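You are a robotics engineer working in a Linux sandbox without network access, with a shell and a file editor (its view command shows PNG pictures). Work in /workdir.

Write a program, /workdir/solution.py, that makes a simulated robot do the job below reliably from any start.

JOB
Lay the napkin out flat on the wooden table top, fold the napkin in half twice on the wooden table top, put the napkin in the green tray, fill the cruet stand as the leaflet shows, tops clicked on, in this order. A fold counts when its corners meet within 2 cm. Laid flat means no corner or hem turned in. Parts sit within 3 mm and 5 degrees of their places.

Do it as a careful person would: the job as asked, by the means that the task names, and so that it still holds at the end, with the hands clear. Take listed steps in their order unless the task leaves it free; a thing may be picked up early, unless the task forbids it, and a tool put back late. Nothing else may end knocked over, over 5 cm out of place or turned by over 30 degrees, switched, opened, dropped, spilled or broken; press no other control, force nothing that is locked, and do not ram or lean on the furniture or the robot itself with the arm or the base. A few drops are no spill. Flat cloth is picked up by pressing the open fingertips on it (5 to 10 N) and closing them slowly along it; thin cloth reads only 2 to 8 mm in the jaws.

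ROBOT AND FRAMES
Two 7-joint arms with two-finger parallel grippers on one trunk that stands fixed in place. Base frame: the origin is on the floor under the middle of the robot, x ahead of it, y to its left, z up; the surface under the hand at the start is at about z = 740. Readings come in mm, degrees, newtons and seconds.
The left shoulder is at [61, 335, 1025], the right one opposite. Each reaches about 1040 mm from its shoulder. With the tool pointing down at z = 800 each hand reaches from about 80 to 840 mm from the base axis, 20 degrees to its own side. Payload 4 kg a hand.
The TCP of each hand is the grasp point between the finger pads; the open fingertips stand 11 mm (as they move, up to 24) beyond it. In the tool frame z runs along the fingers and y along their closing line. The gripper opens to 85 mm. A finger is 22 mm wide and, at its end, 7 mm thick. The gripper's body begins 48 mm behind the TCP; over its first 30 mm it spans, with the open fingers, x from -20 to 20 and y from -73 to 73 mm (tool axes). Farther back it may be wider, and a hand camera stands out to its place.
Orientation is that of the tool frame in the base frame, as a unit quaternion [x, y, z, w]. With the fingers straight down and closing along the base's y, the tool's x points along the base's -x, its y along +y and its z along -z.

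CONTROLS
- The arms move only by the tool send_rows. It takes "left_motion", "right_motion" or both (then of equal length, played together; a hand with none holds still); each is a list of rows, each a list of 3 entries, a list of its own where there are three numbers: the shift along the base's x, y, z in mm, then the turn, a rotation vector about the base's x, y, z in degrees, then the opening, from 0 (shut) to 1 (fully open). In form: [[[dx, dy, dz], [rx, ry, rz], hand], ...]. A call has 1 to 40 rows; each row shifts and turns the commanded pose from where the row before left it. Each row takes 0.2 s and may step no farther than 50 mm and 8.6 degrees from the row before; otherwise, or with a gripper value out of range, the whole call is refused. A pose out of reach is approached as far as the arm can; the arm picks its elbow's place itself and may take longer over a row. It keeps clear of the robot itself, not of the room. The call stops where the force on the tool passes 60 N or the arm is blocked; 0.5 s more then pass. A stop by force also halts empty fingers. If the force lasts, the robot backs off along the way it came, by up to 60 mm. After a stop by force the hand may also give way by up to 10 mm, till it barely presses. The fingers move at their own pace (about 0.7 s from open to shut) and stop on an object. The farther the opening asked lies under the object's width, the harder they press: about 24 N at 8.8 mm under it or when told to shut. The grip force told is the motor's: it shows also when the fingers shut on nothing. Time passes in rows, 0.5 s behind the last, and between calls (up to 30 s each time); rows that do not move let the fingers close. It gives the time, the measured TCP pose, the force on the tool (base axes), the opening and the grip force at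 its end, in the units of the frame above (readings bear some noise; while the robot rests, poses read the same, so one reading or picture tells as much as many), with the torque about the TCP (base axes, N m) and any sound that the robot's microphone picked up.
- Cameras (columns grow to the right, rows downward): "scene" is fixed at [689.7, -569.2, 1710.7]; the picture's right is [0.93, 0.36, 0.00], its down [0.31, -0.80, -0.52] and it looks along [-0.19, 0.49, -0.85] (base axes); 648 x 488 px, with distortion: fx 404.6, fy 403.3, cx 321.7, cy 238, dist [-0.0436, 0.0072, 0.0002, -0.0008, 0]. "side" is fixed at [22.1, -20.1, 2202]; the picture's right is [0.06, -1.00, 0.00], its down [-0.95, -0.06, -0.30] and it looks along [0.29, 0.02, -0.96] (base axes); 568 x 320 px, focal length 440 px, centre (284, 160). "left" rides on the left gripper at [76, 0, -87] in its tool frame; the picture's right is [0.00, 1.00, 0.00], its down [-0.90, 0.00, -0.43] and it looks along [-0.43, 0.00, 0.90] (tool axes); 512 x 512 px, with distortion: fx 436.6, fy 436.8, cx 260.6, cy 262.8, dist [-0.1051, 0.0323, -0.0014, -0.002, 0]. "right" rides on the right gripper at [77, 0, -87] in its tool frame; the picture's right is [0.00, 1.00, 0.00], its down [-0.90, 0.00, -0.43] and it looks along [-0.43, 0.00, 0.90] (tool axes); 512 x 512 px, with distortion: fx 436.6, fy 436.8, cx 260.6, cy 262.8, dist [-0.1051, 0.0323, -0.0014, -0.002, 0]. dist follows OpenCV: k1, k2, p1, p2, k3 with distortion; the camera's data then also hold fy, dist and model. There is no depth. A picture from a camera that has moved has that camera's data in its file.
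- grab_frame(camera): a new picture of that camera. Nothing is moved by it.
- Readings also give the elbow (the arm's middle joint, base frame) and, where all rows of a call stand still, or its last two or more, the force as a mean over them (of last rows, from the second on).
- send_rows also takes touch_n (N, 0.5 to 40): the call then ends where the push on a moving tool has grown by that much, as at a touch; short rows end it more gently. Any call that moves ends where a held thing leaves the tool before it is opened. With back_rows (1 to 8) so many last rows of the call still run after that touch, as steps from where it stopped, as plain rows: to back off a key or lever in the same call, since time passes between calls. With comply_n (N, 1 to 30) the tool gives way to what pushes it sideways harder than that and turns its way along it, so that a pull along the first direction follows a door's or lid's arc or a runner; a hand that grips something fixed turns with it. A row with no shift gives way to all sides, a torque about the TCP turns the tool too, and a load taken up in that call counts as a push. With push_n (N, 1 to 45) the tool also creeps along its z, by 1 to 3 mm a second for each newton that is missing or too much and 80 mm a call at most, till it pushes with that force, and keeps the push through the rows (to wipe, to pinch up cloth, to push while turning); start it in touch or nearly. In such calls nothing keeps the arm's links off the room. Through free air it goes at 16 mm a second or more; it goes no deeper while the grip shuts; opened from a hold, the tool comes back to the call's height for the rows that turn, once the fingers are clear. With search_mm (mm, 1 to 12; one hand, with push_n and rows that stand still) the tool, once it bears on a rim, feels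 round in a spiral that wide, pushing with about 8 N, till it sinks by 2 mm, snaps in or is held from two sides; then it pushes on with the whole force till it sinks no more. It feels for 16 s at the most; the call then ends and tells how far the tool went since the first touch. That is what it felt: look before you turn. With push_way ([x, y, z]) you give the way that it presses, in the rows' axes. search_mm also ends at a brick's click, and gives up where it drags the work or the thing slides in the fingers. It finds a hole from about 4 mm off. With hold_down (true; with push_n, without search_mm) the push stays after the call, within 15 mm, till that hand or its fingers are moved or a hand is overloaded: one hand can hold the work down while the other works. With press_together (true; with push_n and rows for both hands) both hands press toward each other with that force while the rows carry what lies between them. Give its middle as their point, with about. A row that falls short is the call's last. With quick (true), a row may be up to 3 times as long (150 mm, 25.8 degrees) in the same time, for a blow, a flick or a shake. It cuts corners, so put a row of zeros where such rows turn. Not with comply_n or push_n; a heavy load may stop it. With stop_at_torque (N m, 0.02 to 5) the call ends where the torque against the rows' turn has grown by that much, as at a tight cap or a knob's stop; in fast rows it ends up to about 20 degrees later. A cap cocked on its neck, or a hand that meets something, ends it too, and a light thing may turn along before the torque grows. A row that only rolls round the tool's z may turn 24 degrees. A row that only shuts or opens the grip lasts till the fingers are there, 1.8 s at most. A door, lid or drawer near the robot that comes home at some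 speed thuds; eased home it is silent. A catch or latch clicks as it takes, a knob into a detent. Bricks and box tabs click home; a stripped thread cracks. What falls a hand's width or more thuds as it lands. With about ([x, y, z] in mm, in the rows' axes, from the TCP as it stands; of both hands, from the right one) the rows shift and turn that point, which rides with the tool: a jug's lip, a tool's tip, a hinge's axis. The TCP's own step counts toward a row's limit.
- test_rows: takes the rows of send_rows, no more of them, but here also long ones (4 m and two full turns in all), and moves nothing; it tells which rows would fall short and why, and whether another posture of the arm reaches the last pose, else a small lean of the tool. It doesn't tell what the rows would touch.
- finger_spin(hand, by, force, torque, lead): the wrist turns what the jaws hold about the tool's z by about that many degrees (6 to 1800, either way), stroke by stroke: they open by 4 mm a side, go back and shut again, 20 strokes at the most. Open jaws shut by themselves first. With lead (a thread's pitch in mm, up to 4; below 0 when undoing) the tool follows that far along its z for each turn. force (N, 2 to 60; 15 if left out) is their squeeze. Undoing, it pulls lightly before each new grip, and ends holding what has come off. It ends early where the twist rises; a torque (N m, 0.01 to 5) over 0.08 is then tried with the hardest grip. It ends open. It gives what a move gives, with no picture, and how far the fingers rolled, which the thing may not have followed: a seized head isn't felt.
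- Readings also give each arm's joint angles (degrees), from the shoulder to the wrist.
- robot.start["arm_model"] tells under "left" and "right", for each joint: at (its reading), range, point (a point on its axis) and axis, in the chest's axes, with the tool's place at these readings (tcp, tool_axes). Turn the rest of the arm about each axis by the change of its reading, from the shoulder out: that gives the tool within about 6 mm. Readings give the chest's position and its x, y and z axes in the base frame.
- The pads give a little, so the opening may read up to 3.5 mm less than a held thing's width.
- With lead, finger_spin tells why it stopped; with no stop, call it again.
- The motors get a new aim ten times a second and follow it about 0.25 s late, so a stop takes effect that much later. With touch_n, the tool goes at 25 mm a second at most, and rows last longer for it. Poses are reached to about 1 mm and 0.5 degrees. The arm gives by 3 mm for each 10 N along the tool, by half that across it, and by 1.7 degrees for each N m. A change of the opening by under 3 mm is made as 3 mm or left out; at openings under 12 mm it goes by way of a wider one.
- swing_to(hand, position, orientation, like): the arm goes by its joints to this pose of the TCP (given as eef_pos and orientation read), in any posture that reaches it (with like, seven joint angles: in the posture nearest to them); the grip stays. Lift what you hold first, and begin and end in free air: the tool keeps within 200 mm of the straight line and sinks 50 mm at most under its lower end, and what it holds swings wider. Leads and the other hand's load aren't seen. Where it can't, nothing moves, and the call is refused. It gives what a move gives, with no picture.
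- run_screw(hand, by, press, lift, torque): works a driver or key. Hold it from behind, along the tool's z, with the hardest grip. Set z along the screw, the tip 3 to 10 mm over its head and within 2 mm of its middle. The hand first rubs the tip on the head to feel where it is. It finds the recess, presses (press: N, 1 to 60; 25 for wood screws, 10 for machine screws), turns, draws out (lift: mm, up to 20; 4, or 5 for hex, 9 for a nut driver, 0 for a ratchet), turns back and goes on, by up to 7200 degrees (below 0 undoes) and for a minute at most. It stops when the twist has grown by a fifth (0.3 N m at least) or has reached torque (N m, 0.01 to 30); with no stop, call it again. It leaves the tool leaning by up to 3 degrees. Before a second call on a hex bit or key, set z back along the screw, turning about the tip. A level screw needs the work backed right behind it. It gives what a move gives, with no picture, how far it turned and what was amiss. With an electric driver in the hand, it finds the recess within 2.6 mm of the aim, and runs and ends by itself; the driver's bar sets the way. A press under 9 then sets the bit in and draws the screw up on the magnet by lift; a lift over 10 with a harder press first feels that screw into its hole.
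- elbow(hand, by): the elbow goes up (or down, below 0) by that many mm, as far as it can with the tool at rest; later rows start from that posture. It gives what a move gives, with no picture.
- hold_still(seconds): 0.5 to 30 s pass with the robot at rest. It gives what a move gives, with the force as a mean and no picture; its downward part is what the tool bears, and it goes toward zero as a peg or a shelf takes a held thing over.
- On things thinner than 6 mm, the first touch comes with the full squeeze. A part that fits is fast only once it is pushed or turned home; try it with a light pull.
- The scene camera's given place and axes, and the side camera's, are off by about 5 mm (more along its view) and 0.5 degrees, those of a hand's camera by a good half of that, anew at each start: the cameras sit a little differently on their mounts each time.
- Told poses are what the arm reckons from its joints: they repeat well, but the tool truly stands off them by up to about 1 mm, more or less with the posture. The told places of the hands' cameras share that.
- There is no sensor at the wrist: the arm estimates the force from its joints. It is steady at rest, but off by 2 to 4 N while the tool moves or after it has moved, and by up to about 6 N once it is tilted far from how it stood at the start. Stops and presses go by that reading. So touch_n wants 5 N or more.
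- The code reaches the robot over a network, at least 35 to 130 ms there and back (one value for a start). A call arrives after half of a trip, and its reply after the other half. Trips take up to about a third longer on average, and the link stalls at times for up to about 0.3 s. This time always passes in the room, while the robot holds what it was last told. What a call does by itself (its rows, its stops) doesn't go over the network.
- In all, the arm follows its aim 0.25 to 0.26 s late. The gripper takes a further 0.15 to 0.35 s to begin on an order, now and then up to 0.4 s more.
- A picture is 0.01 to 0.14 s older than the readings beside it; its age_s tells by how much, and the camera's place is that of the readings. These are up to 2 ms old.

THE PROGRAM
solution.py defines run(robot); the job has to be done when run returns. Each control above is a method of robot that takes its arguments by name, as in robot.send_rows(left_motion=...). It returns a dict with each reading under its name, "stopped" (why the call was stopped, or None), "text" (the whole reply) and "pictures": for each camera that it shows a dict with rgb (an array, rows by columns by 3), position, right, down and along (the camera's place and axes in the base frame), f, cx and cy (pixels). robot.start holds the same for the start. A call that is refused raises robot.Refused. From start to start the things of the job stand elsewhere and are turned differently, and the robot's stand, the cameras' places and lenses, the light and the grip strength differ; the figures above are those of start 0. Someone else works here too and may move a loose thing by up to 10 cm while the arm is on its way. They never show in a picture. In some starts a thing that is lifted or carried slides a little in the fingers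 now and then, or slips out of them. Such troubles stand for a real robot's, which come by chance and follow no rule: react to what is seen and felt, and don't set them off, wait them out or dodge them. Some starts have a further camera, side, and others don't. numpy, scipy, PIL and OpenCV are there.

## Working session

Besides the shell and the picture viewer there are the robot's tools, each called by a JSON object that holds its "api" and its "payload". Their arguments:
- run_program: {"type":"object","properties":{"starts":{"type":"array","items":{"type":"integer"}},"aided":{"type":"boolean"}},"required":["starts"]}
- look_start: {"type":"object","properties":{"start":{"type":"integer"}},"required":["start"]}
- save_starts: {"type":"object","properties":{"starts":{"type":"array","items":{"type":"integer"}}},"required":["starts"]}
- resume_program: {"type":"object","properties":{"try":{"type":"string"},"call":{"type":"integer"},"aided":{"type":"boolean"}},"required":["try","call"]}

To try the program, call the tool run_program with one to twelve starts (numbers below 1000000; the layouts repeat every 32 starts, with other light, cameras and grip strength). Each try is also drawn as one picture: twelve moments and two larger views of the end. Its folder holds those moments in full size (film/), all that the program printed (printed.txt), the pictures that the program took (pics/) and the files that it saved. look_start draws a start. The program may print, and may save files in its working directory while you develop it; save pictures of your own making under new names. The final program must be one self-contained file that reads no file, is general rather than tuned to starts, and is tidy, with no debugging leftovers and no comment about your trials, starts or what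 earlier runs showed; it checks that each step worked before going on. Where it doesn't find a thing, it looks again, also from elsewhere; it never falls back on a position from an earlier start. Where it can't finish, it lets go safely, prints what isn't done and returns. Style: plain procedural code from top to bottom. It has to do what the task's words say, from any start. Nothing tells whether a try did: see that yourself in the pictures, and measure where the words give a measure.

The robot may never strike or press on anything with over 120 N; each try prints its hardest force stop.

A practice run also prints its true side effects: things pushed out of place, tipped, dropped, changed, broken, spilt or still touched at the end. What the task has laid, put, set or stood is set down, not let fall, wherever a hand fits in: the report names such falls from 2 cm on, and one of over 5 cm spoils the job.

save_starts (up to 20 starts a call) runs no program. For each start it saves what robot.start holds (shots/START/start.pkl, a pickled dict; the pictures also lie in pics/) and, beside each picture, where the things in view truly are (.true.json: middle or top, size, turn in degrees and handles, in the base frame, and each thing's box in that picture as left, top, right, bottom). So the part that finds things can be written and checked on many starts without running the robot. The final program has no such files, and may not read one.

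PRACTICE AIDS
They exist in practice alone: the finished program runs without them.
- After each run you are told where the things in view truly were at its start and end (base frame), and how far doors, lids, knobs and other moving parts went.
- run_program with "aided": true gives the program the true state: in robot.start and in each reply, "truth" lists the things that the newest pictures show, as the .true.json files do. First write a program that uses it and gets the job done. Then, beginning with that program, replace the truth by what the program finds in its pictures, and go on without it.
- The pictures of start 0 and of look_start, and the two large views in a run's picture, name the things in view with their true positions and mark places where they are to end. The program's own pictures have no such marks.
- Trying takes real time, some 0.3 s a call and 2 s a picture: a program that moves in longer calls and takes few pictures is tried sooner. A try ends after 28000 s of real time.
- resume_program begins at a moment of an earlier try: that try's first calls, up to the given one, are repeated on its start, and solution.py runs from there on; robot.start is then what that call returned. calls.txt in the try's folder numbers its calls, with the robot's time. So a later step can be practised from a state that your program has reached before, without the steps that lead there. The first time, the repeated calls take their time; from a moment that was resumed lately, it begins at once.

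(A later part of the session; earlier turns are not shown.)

```bash
cd /workdir && ls dev && wc -l dev/p[0-9]*.py && cat dev/p7_napkin.py
```

```text
b1.py
base0.py
build.sh
cam.py
cl.sh
crop.py
crops.py
data.py
ed.py
jc.txt
jd.txt
lab.sh
labbase.py
layout.py
lg.py
m3.py
m4.py
m5.py
mock.py
mock2.py
mont.py
moves.py
nl.py
old
old_p7.txt
old_p7b.txt
p0_core.py
p1_look.py
p2_room.py
p3_find.py
p4_survey.py
p5_parts.py
p6_cloth.py
p7_napkin.py
p8_job.py
p9_run.py
plab.sh
show.sh
sl.sh
story.py
t1.py
t10.py
t11.py
t12.py
t13.py
t14.py
t15.py
t16.py
t17.py
t18.py
t19.py
t2.py
t20.py
t21.py
t22.py
t23.py
t24.py
t25.py
t26.py
t27.py
t28.py
t29.py
t3.py
t30.py
t31.py
t32.py
t33.py
t34.py
t35.py
t36.py
t37.py
t38.py
t39.py
t4.py
t40.py
t41.py
t42.py
t43.py
t44.py
t45.py
t46.py
t5.py
t6.py
t7.py
t8.py
t9.py
truth.py
v.py
x1.py
x10.py
x11.py
x12.py
x2.py
x3.py
x4.py
x5.py
x6.py
x7.py
x7.sh
x7base.py
x8.py
x9.py
xcloth.py
xlib.py
zoom.py
   260 dev/p0_core.py
   134 dev/p1_look.py
   154 dev/p2_room.py
   231 dev/p3_find.py
   211 dev/p4_survey.py
   400 dev/p5_parts.py
   176 dev/p6_cloth.py
   616 dev/p7_napkin.py
    35 dev/p8_job.py
    11 dev/p9_run.py
  2228 total


# ---------------------------------------------------------------- handling the napkin

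SIDE = {"left": 1, "right": -1}
FINGERS = 24.0
# Where the fingers pinch a corner: along the hem between the hands, and in from it.
CORNER_PINCH = [37.0, 15.0]
PINCH_WIDTH = 44
# The corners of a fold have to be seen closer together than this on the table, and in the tray, where it lies less level.
CORNERS_MEET = (19.0, 23.0)
# How the flap's hinge runs to the hem when the strip's end is stood up, and the least that the jaws read on two layers.
FLAP_ANGLE, TWO_LAYERS = 60.0, 1.75
# The heading, from the tray's own, along which the napkin is drawn in: near the tray's diagonal, but clear of the leaflet.
TRAY_APPROACH = 122.0
# How far in from the closed corner the inner finger stands, and how wide the jaws are, to take the folded napkin.
CLOSED_CORNER_PINCH = (50, 60)
MOST_PASSES, MOST_FOLDS = 14, 4


def near_edge():
    return state["board"]["foot"][0] + TABLE_MIDDLE[0] - TABLE_SIZE[0] / 2


def far_edge(y):
    """How far from the robot the spread napkin can lie before it meets the leaflet."""
    x, far_hem = 900.0, np.array([(0, y + side * NAPKIN / 2, TABLE) for side in (1, -1)])
    while local(state["leaflet"], far_hem + [x, 0, 0])[:, 0].max() > 0:
        x -= 4
    return x


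def work_middle():
    """The middle of the free strip between the board, the tray, the leaflet and the table's near edge."""
    board, tray = state["board"]["foot"], state["tray"]
    tray_side = tray["foot"][1] - TRAY[0] / np.sqrt(2) * np.cos(np.radians(abs(wrap(tray["yaw"], 90)) - 45))
    y = (board[1] + BOARD[1] / 2 + tray_side) / 2
    return np.array([min(max(470.0, near_edge() + NAPKIN / 2 + 55), far_edge(y) - NAPKIN / 2 - 40), y])


def see_napkin(place, z=TABLE + 1):
    """The whole napkin as the left camera sees it from above; it is searched for if it is not at the place."""
    if distance(position("right"), REST["right"]) > 5:
        rest("right")
    elsewhere = [work_middle() + offset for offset in ((0, 0), (0, 300), (0, -200))]
    for _ in range(7):
        picture = view_from("left", place - [68, 0], 520, 0.0)
        shape = napkin_shape([picture], place, z)
        if shape is None:
            place = elsewhere[0]
            elsewhere = elsewhere[1:] + [place]
            continue
        shape["picture"] = picture
        middle = (shape["outline"].min(0) + shape["outline"].max(0)) / 2
        around = np.c_[shape["outline"], 0 * shape["outline"][:, 0] + z][:, None] + np.mgrid[-9:10:18, -9:10:18, :1].reshape(3, -1).T
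        if distance(middle, place) < 25 or distance(middle, place) < 90 and sample(picture["clear"], project(picture, around)).min() > 0.5:
            return shape
        place = middle
    raise Unfinished("the napkin was not found")


def tip_pose(hand, tip, yaw, pitch=0.0, roll=0.0, fingers=FINGERS):
    """The pose with the fingertips' lowest edge at a point, leaning as much more as the arm's reach asks."""
    way = outward = direction(bearing(hand, tip))
    if abs(direction(yaw) @ outward) > 0.6 and tip[2] < TABLE + 40:
        way = direction(yaw)
    elif tip[0] < 420 and tip[2] > TABLE + 120 and distance(tip, SHOULDER[hand]) < 520:
        way = direction(0)
    for more in sorted(range(-48, 49, 2), key=abs) + [0]:
        axes = tool_axes(yaw, direction(yaw) * pitch + direction(yaw + 90) * roll + way * more)
        point = tip - axes[:, 2] * fingers + UP * 11 * abs(axes[2, 0])
        if wrist_in_range(hand, point, axes):
            break
    return point, axes


def fingertips(hand):
    return position(hand) + orientation(hand)[:, 2] * FINGERS


def pair_at(middle, z, angle, span, turns, fingers=FINGERS):
    """Poses of both hands, `span` apart on a line that runs toward the left one; turns are (yaw off the line, pitch, roll)."""
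    return {hand: tip_pose(hand, at_height(middle + direction(angle) * SIDE[hand] * span / 2, z),
                           angle + turns[hand][0], *turns[hand][1:], fingers=fingers) for hand in turns}


def gap_between(poses, width):
    balls = hand_balls(width)
    left, right = (poses[hand][0] + balls[:, :3] @ poses[hand][1].T for hand in HANDS)
    return float((np.linalg.norm(left[:, None] - right, axis=2) - balls[:, 3] - balls[:, 3:]).min())


def strain(hand, pose, width):
    """How awkward a pose is for an arm: its lean, its wrist's turn and how near it comes to things."""
    yaw, lean = yaw_and_lean(pose[1])
    swing = abs(wrap(yaw - bearing(hand, pose[0])))
    return (np.linalg.norm(lean) / 12 + max(swing - 130, 0) ** 2 / 150 + max(5 - hand_room([pose], width), 0)
            + 50 * (not wrist_in_range(hand, *pose)))


def plan_pair(stages, span, yaws, width, roll=0.0):
    """The least awkward turns for both hands through stages (middle, z, angle), the first of them on the cloth, and their cost."""
    options = {hand: [] for hand in HANDS}
    for hand in HANDS:
        for yaw in yaws[hand]:
            for pitch in range(-24, 25, 6):
                turns = (yaw, pitch, roll * np.sin(np.radians(yaw + 90)))
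                poses = [pair_at(*stage, span, {hand: turns})[hand] for stage in stages]
                askew = abs(poses[0][1][2, 1]) * 57 - abs(roll)
                cost = np.mean([strain(hand, pose, width * (pose is poses[0])) for pose in poses]) + abs(askew)
                options[hand].append((cost, turns, poses))
    plans = [(left[0] + right[0] + max(38 - min(gap_between(dict(zip(HANDS, poses)), width) for poses in zip(left[2], right[2])), 0) / 4,
              {"left": left[1], "right": right[1]}) for left in options["left"] for right in options["right"]]
    return min(plans, key=lambda plan: plan[0])


def come_over(poses, width, height):
    """Brings the hands to a height over poses, round each other and the things. False if the arms cannot get there."""
    over = {hand: (point + UP * height, axes) for hand, (point, axes) in poses.items()}
    ways = []
    for hand in poses:
        state["grip"][hand] = width
        raise_elbow(hand)
    for level, aside in ((0, 0), (910, 0), (910, 70), (910, 150), (980, 150), (980, 240)):
        stops = [{hand: eased(hand, at_height(point + [0, SIDE[hand] * aside, 0], max(point[2], level)), axes)
                  for hand, (point, axes) in ends.items()}
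                 for ends in ({hand: (position(hand), orientation(hand)) for hand in poses}, over)]
        paths = route(stops + [over], 42)
        room = min(hand_room(path, width) for path in paths.values())
        if len(poses) == 2:
            room = min(room, *(gap_between(dict(zip(paths, both)), width) - 30 for both in zip(*paths.values())))
        ways.append((-min(room, 12) // 3, len(ways), paths))
    for _, _, paths in sorted(ways):
        if in_reach({hand: paths[hand] + [poses[hand]] for hand in poses}):
            return not follow(paths)
    return False


def holding(hands=HANDS):
    return all(opening(hand) > 0.7 for hand in hands)


def clear_off(hands=HANDS):
    """Opens the fingers a little and lifts them off the cloth."""
    set_grip(hands, [12, 24])
    follow(path_to({hand: eased(hand, position(hand) + UP * 90, orientation(hand)) for hand in hands}, 25))


def slide_fingers(ways, widths, force):
    """Takes pressed fingers through openings while each hand moves its way by half of the change, so one finger stays put."""
    start = state["grip"][next(iter(ways))]
    steps = np.abs(np.diff([start, *widths])) / 2
    state["grip"].update({hand: float(widths[-1]) for hand in ways})
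    send({f"{hand}_motion": [[[*(way * step).tolist(), 0.0], [0.0, 0.0, 0.0], float(width) / FULL_OPENING]
                             for step, width in zip(steps, widths)] for hand, way in ways.items()}, push_n=force)


def pinch_up(poses, width, way=np.zeros(2), force=8):
    """Presses the open fingertips on the cloth under them and closes them along it."""
    hands = list(poses)
    follow(path_to({hand: (point - axes[:, 2] * 6, axes) for hand, (point, axes) in poses.items()}, 8), touch_n=12)
    set_grip(hands, [width] * (force - 1), push_n=force)
    slide_fingers({hand: way for hand in hands}, np.linspace(width, 0, 6)[1:], force - 1)
    shift(hands, UP * 12, 10)


def pinch(poses, width, way=np.zeros(2)):
    """Pinches the cloth at the poses, wider where it slides out. True if each hand then holds it; if not, all have let go."""
    if not come_over(poses, width, 50):
        return False
    pinch_up(poses, width, way)
    missed = {hand: pose for hand, pose in poses.items() if not holding([hand])}
    if missed:
        set_grip(missed, [width + 10])
        pinch_up(missed, width + 10, way)
    held = holding(poses)
    if not held:
        clear_off(list(poses))
    return held


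def lay_down(start, end, floor, hang, angle, span, turns):
    """Lowers hanging cloth along a curve that brushes its hem back on the table and keeps it drawn out behind the hands."""
    shares = np.linspace(0, 1, int(distance(start, end) / 13))
    heights = floor + 6 + hang * (1 - shares ** 1.6) + 24 * np.maximum(1 - shares / 0.2, 0) ** 2
    stops = [pair_at(start + (end - start) * share, z, angle, span, turns) for share, z in zip(shares, heights)]
    follow(route(stops[:1], 20))
    if follow(route(stops[1:])):
        follow(route(stops[-1:], 15), touch_n=15)


def laying_line(way):
    """Where the hands begin and end as they lay the napkin down away from the robot (1) or toward it (-1)."""
    x, y = work_middle()
    end = x + NAPKIN / 2 - CORNER_PINCH[1] if way > 0 else max(near_edge() + 34, 245)
    start = max(end - 390, 235) if way > 0 else min(end + 390, far_edge(y) - 8)
    return np.array([start, y]), np.array([end, y])


def hold_at(shape, point, along, inward, worth, red=None):
    """A place to pinch along a hem. It is worth less on a fold or where the cloth stands up: layers that are pinched together cling."""
    patch = point + np.mgrid[-30:31:4, -13:-2:5].reshape(2, -1).T @ np.array([along, inward])
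    worth -= 1.6 * max(0.85 - hem_match(shape["picture"], point - inward * CORNER_PINCH[1], along, inward), 0)
    return {"point": point, "along": along, "inward": inward, "red": red, "worth": worth - np.clip(0.04 * (bulge(shape, patch) - 4), 0, 0.3)}


def possible_holds(shape):
    """Corners and stretches of the outline, each as held for the hem that leaves it anticlockwise and for the one that leaves clockwise."""
    holds, line = [], shape["outline"]
    for corner in true_corners(shape):
        hems = [corner["hems"], corner["hems"][::-1]]
        least = min(hem_match(shape["picture"], corner["point"] + 24 * along, along, inward) for along, inward in hems)
        if corner["score"] > 0.27:
            worth = 0.75 + min(corner["score"], 0.6) / 2 - max(0.75 - least, 0)
            holds.append([hold_at(shape, corner["point"] + CORNER_PINCH @ axes, *axes, worth, red)
                          for axes, red in zip(hems, (corner["red"], corner["red"][::-1]))])
    for behind, point, ahead in zip(*(np.roll(line, step, axis=0)[::16] for step in (28, 0, -28))):
        along, middle = unit(ahead - behind), (ahead + behind) / 2
        inward = direction(heading(along) + 90)
        holds.append([hold_at(shape, (middle + point) / 2 + inward * CORNER_PINCH[1], sense * along, inward, 0.6 - distance(point, middle) / 40)
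                      for sense in (1, -1)])
    return holds


def fetch_napkin(shape):
    """Lifts the napkin with one hand off whatever it lies on and lays it lengthwise in the free strip."""
    ways = []
    for hold, _ in possible_holds(shape):
        on_tray = np.abs(local(state["tray"], at_height(hold["point"], 0))[:2]).max() < TRAY[0] / 2
        tip, worth = at_height(hold["point"], floor_at(hold["point"]) + 5 * on_tray), hold["worth"] + 0.08 * state["random"].normal()
        for hand in HANDS:
            for way in (1, -1):
                yaw = heading(-way * hold["inward"])
                ways.append((strain(hand, tip_pose(hand, tip, yaw), PINCH_WIDTH) + (hand == "right") - 15 * worth, hand, tip, yaw, way))
    _, hand, tip, yaw, way = min(ways, key=lambda entry: entry[0])
    if hand == "right":
        rest("left")
    if pinch({hand: tip_pose(hand, tip, yaw)}, PINCH_WIDTH):
        turns, (start, end) = {hand: (0.0, 0.0, 0.0)}, laying_line(way)
        lifted = tip[:2] + (shape["cells"].mean(0) - tip[:2]) * 0.6
        follow(route([{hand: tip_pose(hand, at_height(lifted, TABLE + 370), yaw)}, pair_at(start, TABLE + 370, 0, 0, turns)], 35))
        lay_down(start, end, TABLE + 10, 335, 0, 0, turns)
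        clear_off([hand])


def share_a_hem(first, second):
    """Whether two holds are corners whose stripes tell that one hem runs between them."""
    return bool(first["red"] and second["red"]) and first["red"][0] == second["red"][0] and first["red"][1] != second["red"][1]


def ways_to_hold(shape):
    """Pairs of places to lift the napkin by, with their worth: best are two of its corners that share a hem."""
    holds, ways = possible_holds(shape), []
    for first, _ in holds:
        for _, second in holds:
            between = second["point"] - first["point"]
            if 135 < np.linalg.norm(between) < NAPKIN - 40:
                facing = (first["along"] - second["along"]) @ unit(between) / 2
                worth = first["worth"] + second["worth"] + (0.3 + open_share(shape) ** 2) * facing + np.linalg.norm(between) / 600
                ways.append((worth + 0.35 * share_a_hem(first, second), first, second))
    return ways


def plan_spreading(left, right):
    """How the hands pinch at two places and which way they then draw the napkin out, and the cost of it."""
    between = left["point"] - right["point"]
    plan = {"middle": (left["point"] + right["point"]) / 2, "angle": heading(between), "span": np.linalg.norm(between), "off": {},
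            "holds": {"left": left, "right": right}}
    yaws, bulk = {}, 0.0
    for hand, hold in zip(HANDS, (left, right)):
< truncated lines 388-456 >
...air(turned, span, dict.fromkeys(HANDS, yaws), width, roll * (1 - flip / 90))
            plans.append((cost + crossed / 8, turned, turns))
    return min(plans, key=lambda plan: plan[0])


def draw_apart(first, second, width, by):
    """Presses the fingertips of both hands on two places of the cloth and draws them apart. False if they cannot get there."""
    middle, span = (first + second) / 2, distance(first, second)
    _, ((_, _, angle),), turns = both_ways([(middle, TABLE, heading(second - first))], span, (0, 180), width)
    over, on = (pair_at(middle, TABLE + up, angle, span - narrower, turns, fingertip_reach(width)) for up, narrower in ((20, 14), (4, 0)))
    if not come_over(over, width, 25):
        return False
    follow(route([over, on], 10))
    set_grip(HANDS, [width] * 4, push_n=6)
    step = at_height(direction(angle), 0) * by / 10
    follow({hand: [(position(hand) + SIDE[hand] * step * count, orientation(hand)) for count in range(1, 6)] for hand in HANDS}, push_n=5)
    shift(HANDS, UP * 45, 25)
    return True


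def smooth(shape):
    """Draws ridges out with open fingers, on two lines along each thread, where the napkin lies too narrow. False if none was drawn."""
    corners, line, pulls = as_rectangle(shape)[0], shape["outline"], 0
    for turns, share in ((0, 0.3), (0, 0.7), (1, 0.3), (1, 0.7)):
        first, second, third, fourth = np.roll(corners, turns, axis=0)
        start, end = first + (second - first) * share, fourth + (third - fourth) * share
        middle, way = (start + end) / 2, unit(end - start)
        frame = np.array([way, [-way[1], way[0]]])
        along, aside = ((line - middle) @ frame.T).T
        ends = [np.mean([along[np.argmin(np.abs(aside - finger) + 999 * (along * sense < 0))] for finger in (-42, 42)]) - 6 * sense
                for sense in (1, -1)]
        under = [middle + (np.mgrid[-4:3:3, -4:5:4].reshape(2, -1).T * np.sign(end) + [end, finger]) @ frame for end in ends for finger in (-45, 45)]
        slack = NAPKIN - 12 - (ends[0] - ends[1])
        if slack > 7 and max(bulge(shape, patch, 50) for patch in under) < 8:
            pulls += draw_apart(middle + way * ends[0], middle + way * ends[1], FULL_OPENING, slack + 4)
    return pulls > 0


def pull_tips(shape):
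    """Draws the pleats out of the hem that lies the most too short, by the tips at its ends. False if there is none."""
    corners, tips, hems = as_rectangle(shape)[0], free_tips(shape), []
    for first, second in ((3, 0), (0, 1), (1, 2), (2, 3)):
        if tips[first] is not None and tips[second] is not None:
            along = unit(corners[second] - corners[first])
            inward = direction(heading(along) + 90) * 9
            hems.append((NAPKIN - (tips[second] - tips[first]) @ along, tips[first] + inward + along * 2, tips[second] + inward - along * 2))
    slack, first, second = max(hems, key=lambda hem: hem[0], default=(0, None, None))
    return slack > 12 and draw_apart(first, second, 0.0, slack + 3)


def on_free_wood(shape):
    line = np.c_[shape["outline"], np.zeros(len(shape["outline"])) + TABLE]
    return board_distance(line[:, :2]).min() > -5 and room_at(line).min() > -5


def lay_flat():
    """Works on the napkin until it lies flat on the wood: it is spread and smoothed, and spread anew if that is not enough."""
    passes, misses, remedies = 0, 0, []
    while True:
        shape = see_napkin(work_middle())
        add_relief(shape, view_aslant("left", shape["picture"]))
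        _, sides, stray = as_rectangle(shape)
        if sides.min() > NAPKIN - 50 and stray < 35:
            while remedies and not remedies[0](shape):
                remedies.pop(0)
            if remedies:
                remedies.pop(0)
                continue
            if open_share(shape) > 0.955 and nothing_turned_in(shape, 11 if passes < 4 else 15) and on_free_wood(shape):
                return shape
        if passes == MOST_PASSES:
            raise Unfinished("the napkin could not be laid flat")
        passes, remedies = passes + 1, [smooth, pull_tips, pull_tips, pull_tips, smooth, pull_tips]
        plan = misses < 3 and not in_tray(shape) and choose_holds(shape, 0.04 * min(passes - 1, 4) + 0.12 * misses)
        if plan:
            misses = 0 if spread(plan) else misses + 1
        else:
            fetch_napkin(shape)
            misses = 0


def leaning(hand, tip, yaw, lean):
    """The pose with the fingertips at a point and as much of a lean as the arm's reach allows."""
    for share in np.linspace(1, 0, 13):
        axes = tool_axes(yaw, lean * share)
        if wrist_in_range(hand, tip - axes[:, 2] * FINGERS, axes):
            return tip - axes[:, 2] * FINGERS, axes
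    return tip_pose(hand, tip, yaw)


def fold_first(shape):
    """Lifts the flat napkin by its midline and lays it down toward the left, so that the halves lie on each other.

    The left hand keeps hold of the crease's far end. Returns the strip's corners and that hand's pitch on the cloth, or None.
    """
    middle, corners = work_middle(), as_rectangle(shape)[0]
    far, near = (hem_middle(shape["picture"], *corners[pair]) for pair in ([1, 2], [3, 0]))
    centre, span, angle = (far + near) / 2, distance(far, near) - 32, heading(far - near)
    start, end = middle - [0, 145], middle + [0, 120]
    stages = [(centre, TABLE, angle), (start, TABLE + 165, 0), (end, TABLE, 0)]
    _, turns = plan_pair(stages, span, {"left": (0,), "right": (0, 180)}, 38)
    if not pinch(pair_at(*stages[0], span, turns), 38):
        return None
    pitch = yaw_and_lean(orientation("left"))[1] @ direction(angle)
    follow(route([pair_at(centre - [0, 30], TABLE + 170, angle, span, turns)], 20))
    lay_down(start, end, TABLE, 135, 0, span * 1.02, turns)
    set_grip(["right"], [12, 24])
    for hand in HANDS:
        raise_elbow(hand, 8)
    follow(route([{"right": (position("right") + [0, -aside, 35], orientation("right"))} for aside in (0, 70)], 30))
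    move("right", *tip_pose("right", at_height(middle - [60, 130], TABLE + 200), 0), speed=30)
    strip = napkin_shape([view_from("right", middle - [70, 40], 470, 0.0)], middle + [0, 60])
    if strip and holding(["left"]):
        strip["outline"] = strip["outline"][np.linalg.norm(strip["outline"] - fingertips("left")[:2], axis=1) > 80]
        corners, sides, _ = as_rectangle(strip)
        if np.abs(sides - [NAPKIN, NAPKIN / 2] * 2).max() < 20:
            return corners, pitch
    clear_off(["left"])
    return None


def take_loose_corners(angle, pitch):
    """The left hand stands the strip's far end up as a flap. The right hand runs along its hem and takes both loose corners by their faces.

    Till its hem is in the jaws the flap leans outward, so that the upper layer rests on the lower one.
    """
    hinge, outward, height = direction(angle + 180 - FLAP_ANGLE), direction(angle + 90 - FLAP_ANGLE), 97.0
    foot = at_height(fingertips("left")[:2] - outward * height, TABLE + 6)
    flat, low, high, upright = (
        leaning("left", foot + height * at_height(outward * direction(90 * share)[0], direction(90 * share)[1]),
                angle - FLAP_ANGLE * share, -hinge * (FLAP_ANGLE + pitch) * share) for share in (0.05, 0.3, 0.55, 1))

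    def on_flap(tilt, out, along):
        tilted = turn(at_height(hinge, 0) * tilt)
        tip = foot + tilted @ (UP * height + upright[1] @ turn([0, -pitch, 0]) @ [out, -8, along])
        return {"left": (foot + tilted @ (upright[0] - foot), tilted @ upright[1]), "right": leaning("right", tip, angle - FLAP_ANGLE, hinge * 25)}

    point, axes = on_flap(0, -10, 122)["right"]
    waiting = eased("right", point - axes[:, 2] * 70 + UP * 40, axes)
    state["grip"]["right"] = 60
    if travel("right", *waiting):
        return False
    for tilt, deeper in ((16, 0), (28, 4), (8, 4)):
        follow(route([{"left": pose} for pose in (low, high, on_flap(tilt, 0, 0)["left"])], 15))
        follow(route([on_flap(tilt, 40, 75), on_flap(tilt, -14 - deeper, 75)], 15))
        set_grip(["right"], [40, 25, 13, 13])
        follow(route([on_flap(0, -22 - deeper, 126)], 8))
        set_grip(["right"], [0, 0])
        if opening("right") > TWO_LAYERS:
            return True
        set_grip(["right"], [60])
        move("right", *waiting, speed=15)
        follow(route([{"left": pose} for pose in (high, low, flat)], 15))
    return False


def fold_second(corners, pitch):
    """Carries the strip's far end over to its near end, along a line that neither drags the lower half nor rolls the crease."""
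    angle = heading(corners[1] - corners[0])
    along, across = direction(angle), direction(angle + 90)
    if take_loose_corners(angle, pitch):
        span = np.linalg.norm(fingertips("left") - fingertips("right")) - 2
        stops = []
        for far, z, yaw, outward, back in ((160, 134, -90, 58, 0), (101, 76, -130, 50, 18), (36, 17, -165, 38, 35), (20, 11, -170, 35, 35)):
            right = at_height(corners[0] + along * far + across * 13, TABLE + z)
            stops.append({"left": leaning("left", right + at_height(across * span - along * 11, 0), angle + yaw, -across * outward),
                          "right": leaning("right", right, angle - 90, along * back + across * outward / 6)})
        follow(route(stops, 16))
    set_grip(HANDS, [8, 14])
    follow(path_to({hand: (position(hand) - orientation(hand)[:, 2] * 35, orientation(hand)) for hand in HANDS}, 10))
    clear_off()
    for hand in HANDS:
        rest(hand)
    return see_napkin(corners[0] + (along + across) * NAPKIN / 4)


def locate_tray():
    """Fixes the tray's place from above; it is looked for from farther off if it is not where it was."""
    for away, reach in ((490, 30), (600, 150), (660, 150)):
        near = state["tray"]["foot"][:2]
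        tray = find_patch([view_from("left", near, away, 0.0)], "tray", TRAY, TABLE + TRAY[2] - 2, near, reach, range(-45, 45, 5))
        if tray["score"] > 0.45:
            state["tray"] = tray
            return
    raise Unfinished("the tray was not found")


def slide_pressed(place, goal, yaw, width):
    """Slides cloth along the table under the left hand's pressing fingertips, which turn from a yaw to none."""
    start, end = (tip_pose("left", at_height(xy, TABLE + 5), angle, fingers=fingertip_reach(width)) for xy, angle in ((place, yaw), (goal, 0)))
    if come_over({"left": start}, width, 45):
        move("left", *start, speed=10, touch_n=14)
        set_grip(["left"], [width] * 6, push_n=7)
        move("left", at_height(end[0], position("left")[2]), end[1], speed=12, push_n=6)
        shift(["left"], UP * 60, 25)


def slide_to_tray(shape):
    """Slides the folded napkin until its closed corner points into the tray."""
    corners, ahead = as_rectangle(shape)[0], wrap(state["tray"]["yaw"], 90) + TRAY_APPROACH
    goal, angle = state["tray"]["foot"][:2] - direction(ahead) * 275, ahead - heading(corners[2] - corners[0])
    while room_at(at_height(goal + direction(ahead - 90) * NAPKIN / 2.8, TABLE), ["tray"]) < 15:
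        goal[0] -= 5
    slide_pressed(corners.mean(0), goal, -angle, FULL_OPENING)
    return see_napkin(goal)


def put_in_tray(shape):
    """Takes the closed corner with one finger on the napkin and one beyond it, and draws it in straight and low over the rim."""
    corners, middle, square = as_rectangle(shape)[0], state["tray"]["foot"][:2], wrap(state["tray"]["yaw"], 90)
    closed = min(corners, key=lambda corner: distance(corner, middle))
    ahead, (inset, width) = heading(closed - corners.mean(0)), CLOSED_CORNER_PINCH
    start, end = closed - direction(ahead) * inset, middle + direction(square + 131) * (108 - inset * 0.72)
    pose = tip_pose("left", at_height(start + direction(ahead) * width / 2, TABLE + 2), ahead - 90, 0, -3, fingertip_reach(width))
    if not pinch({"left": pose}, width, -direction(ahead)):
        return see_napkin(corners.mean(0))
    follow(route([{"left": leaning("left", at_height(start + (end - start) * share, TABLE + z), ahead + (square + 131 - ahead) * share - 90,
                                   -direction(ahead) * back)}
                  for share, z, back in ((0.06, 45, 12), (0.2, 58, 20), (0.45, 58, 20), (0.7, 55, 20), (1, 14, 20))], 14))
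    set_grip(["left"], [13, 25, 37, 37])
    withdraw("left", 80)
    return see_napkin(middle, TABLE + 9)


def in_tray(shape):
    line = np.c_[shape["outline"], np.zeros(len(shape["outline"]))]
    return np.abs(local(state["tray"], line)[:, :2]).max() < TRAY[0] / 2 + 3


def free_run(place, way):
    """How far the left hand can slide cloth from a place before it meets a thing or nears the table's edge."""
    for length in range(10, 130, 10):
        goal = at_height(place + way * length, TABLE)
        if goal[0] < min(place[0], near_edge() + 70) or hand_room([tip_pose("left", goal, 0)], 14, ["stand"]) < 12:
            break
    return length - 10


def uncover_stand():
    """Draws the napkin off the stand, if it lies on it, by a flat place far from it."""
    for _ in range(4):
        shape = see_napkin(work_middle() - [0, 60])
        cells = np.c_[shape["cells"], np.zeros(len(shape["cells"]))]
        if "stand" in state and (np.abs(local(state["stand"], cells)[:, :2]).max(1) < STAND[0] / 2).sum() < 120:
            return
        add_relief(shape, view_aslant("left", shape["picture"]))
        stand = state.get("stand", state["board"])["foot"][:2]
        hold = max((hold for pair in possible_holds(shape) for hold in pair),
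                   key=lambda hold: hold["worth"] + distance(hold["point"], stand) / 300 + min(room_at(at_height(hold["point"], TABLE)), 45) / 30)
        away = heading(hold["point"] - stand)
        runs = [(free_run(hold["point"], direction(away + aside)), aside) for aside in range(-75, 76, 25)]
        length, aside = max(runs, key=lambda run: (run[0] + 1) * direction(run[1] * 0.8)[0])
        slide_pressed(hold["point"], hold["point"] + direction(away + aside) * length, 0, 14)
        if "stand" not in state:
            rest("left")
            survey()
    rest("left")
    survey(["stand"])


def do_napkin():
    """A fold whose corners do not meet is shaken out and made anew."""
    for _ in range(MOST_FOLDS):
        shape = lay_flat()
        corners = as_rectangle(shape)[0]
        top_colours = corner_near(shape["picture"], corners[2], heading(corners[3] - corners[2]), 9)["red"]
        strip = fold_first(shape)
        if not strip or corner_gap(shape := fold_second(*strip), top_colours, 0) > CORNERS_MEET[0]:
            continue
        locate_tray()
        shape = slide_to_tray(see_napkin(shape["cells"].mean(0)))
        for _ in range(3):
            if distance(shape["cells"].mean(0), state["tray"]["foot"]) > TRAY[0]:
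                shape = put_in_tray(shape)
        locate_tray()
        if in_tray(shape) and corner_gap(shape, top_colours, 1) < CORNERS_MEET[1]:
            return
    raise Unfinished("the napkin could not be folded neatly and put in the tray")
```

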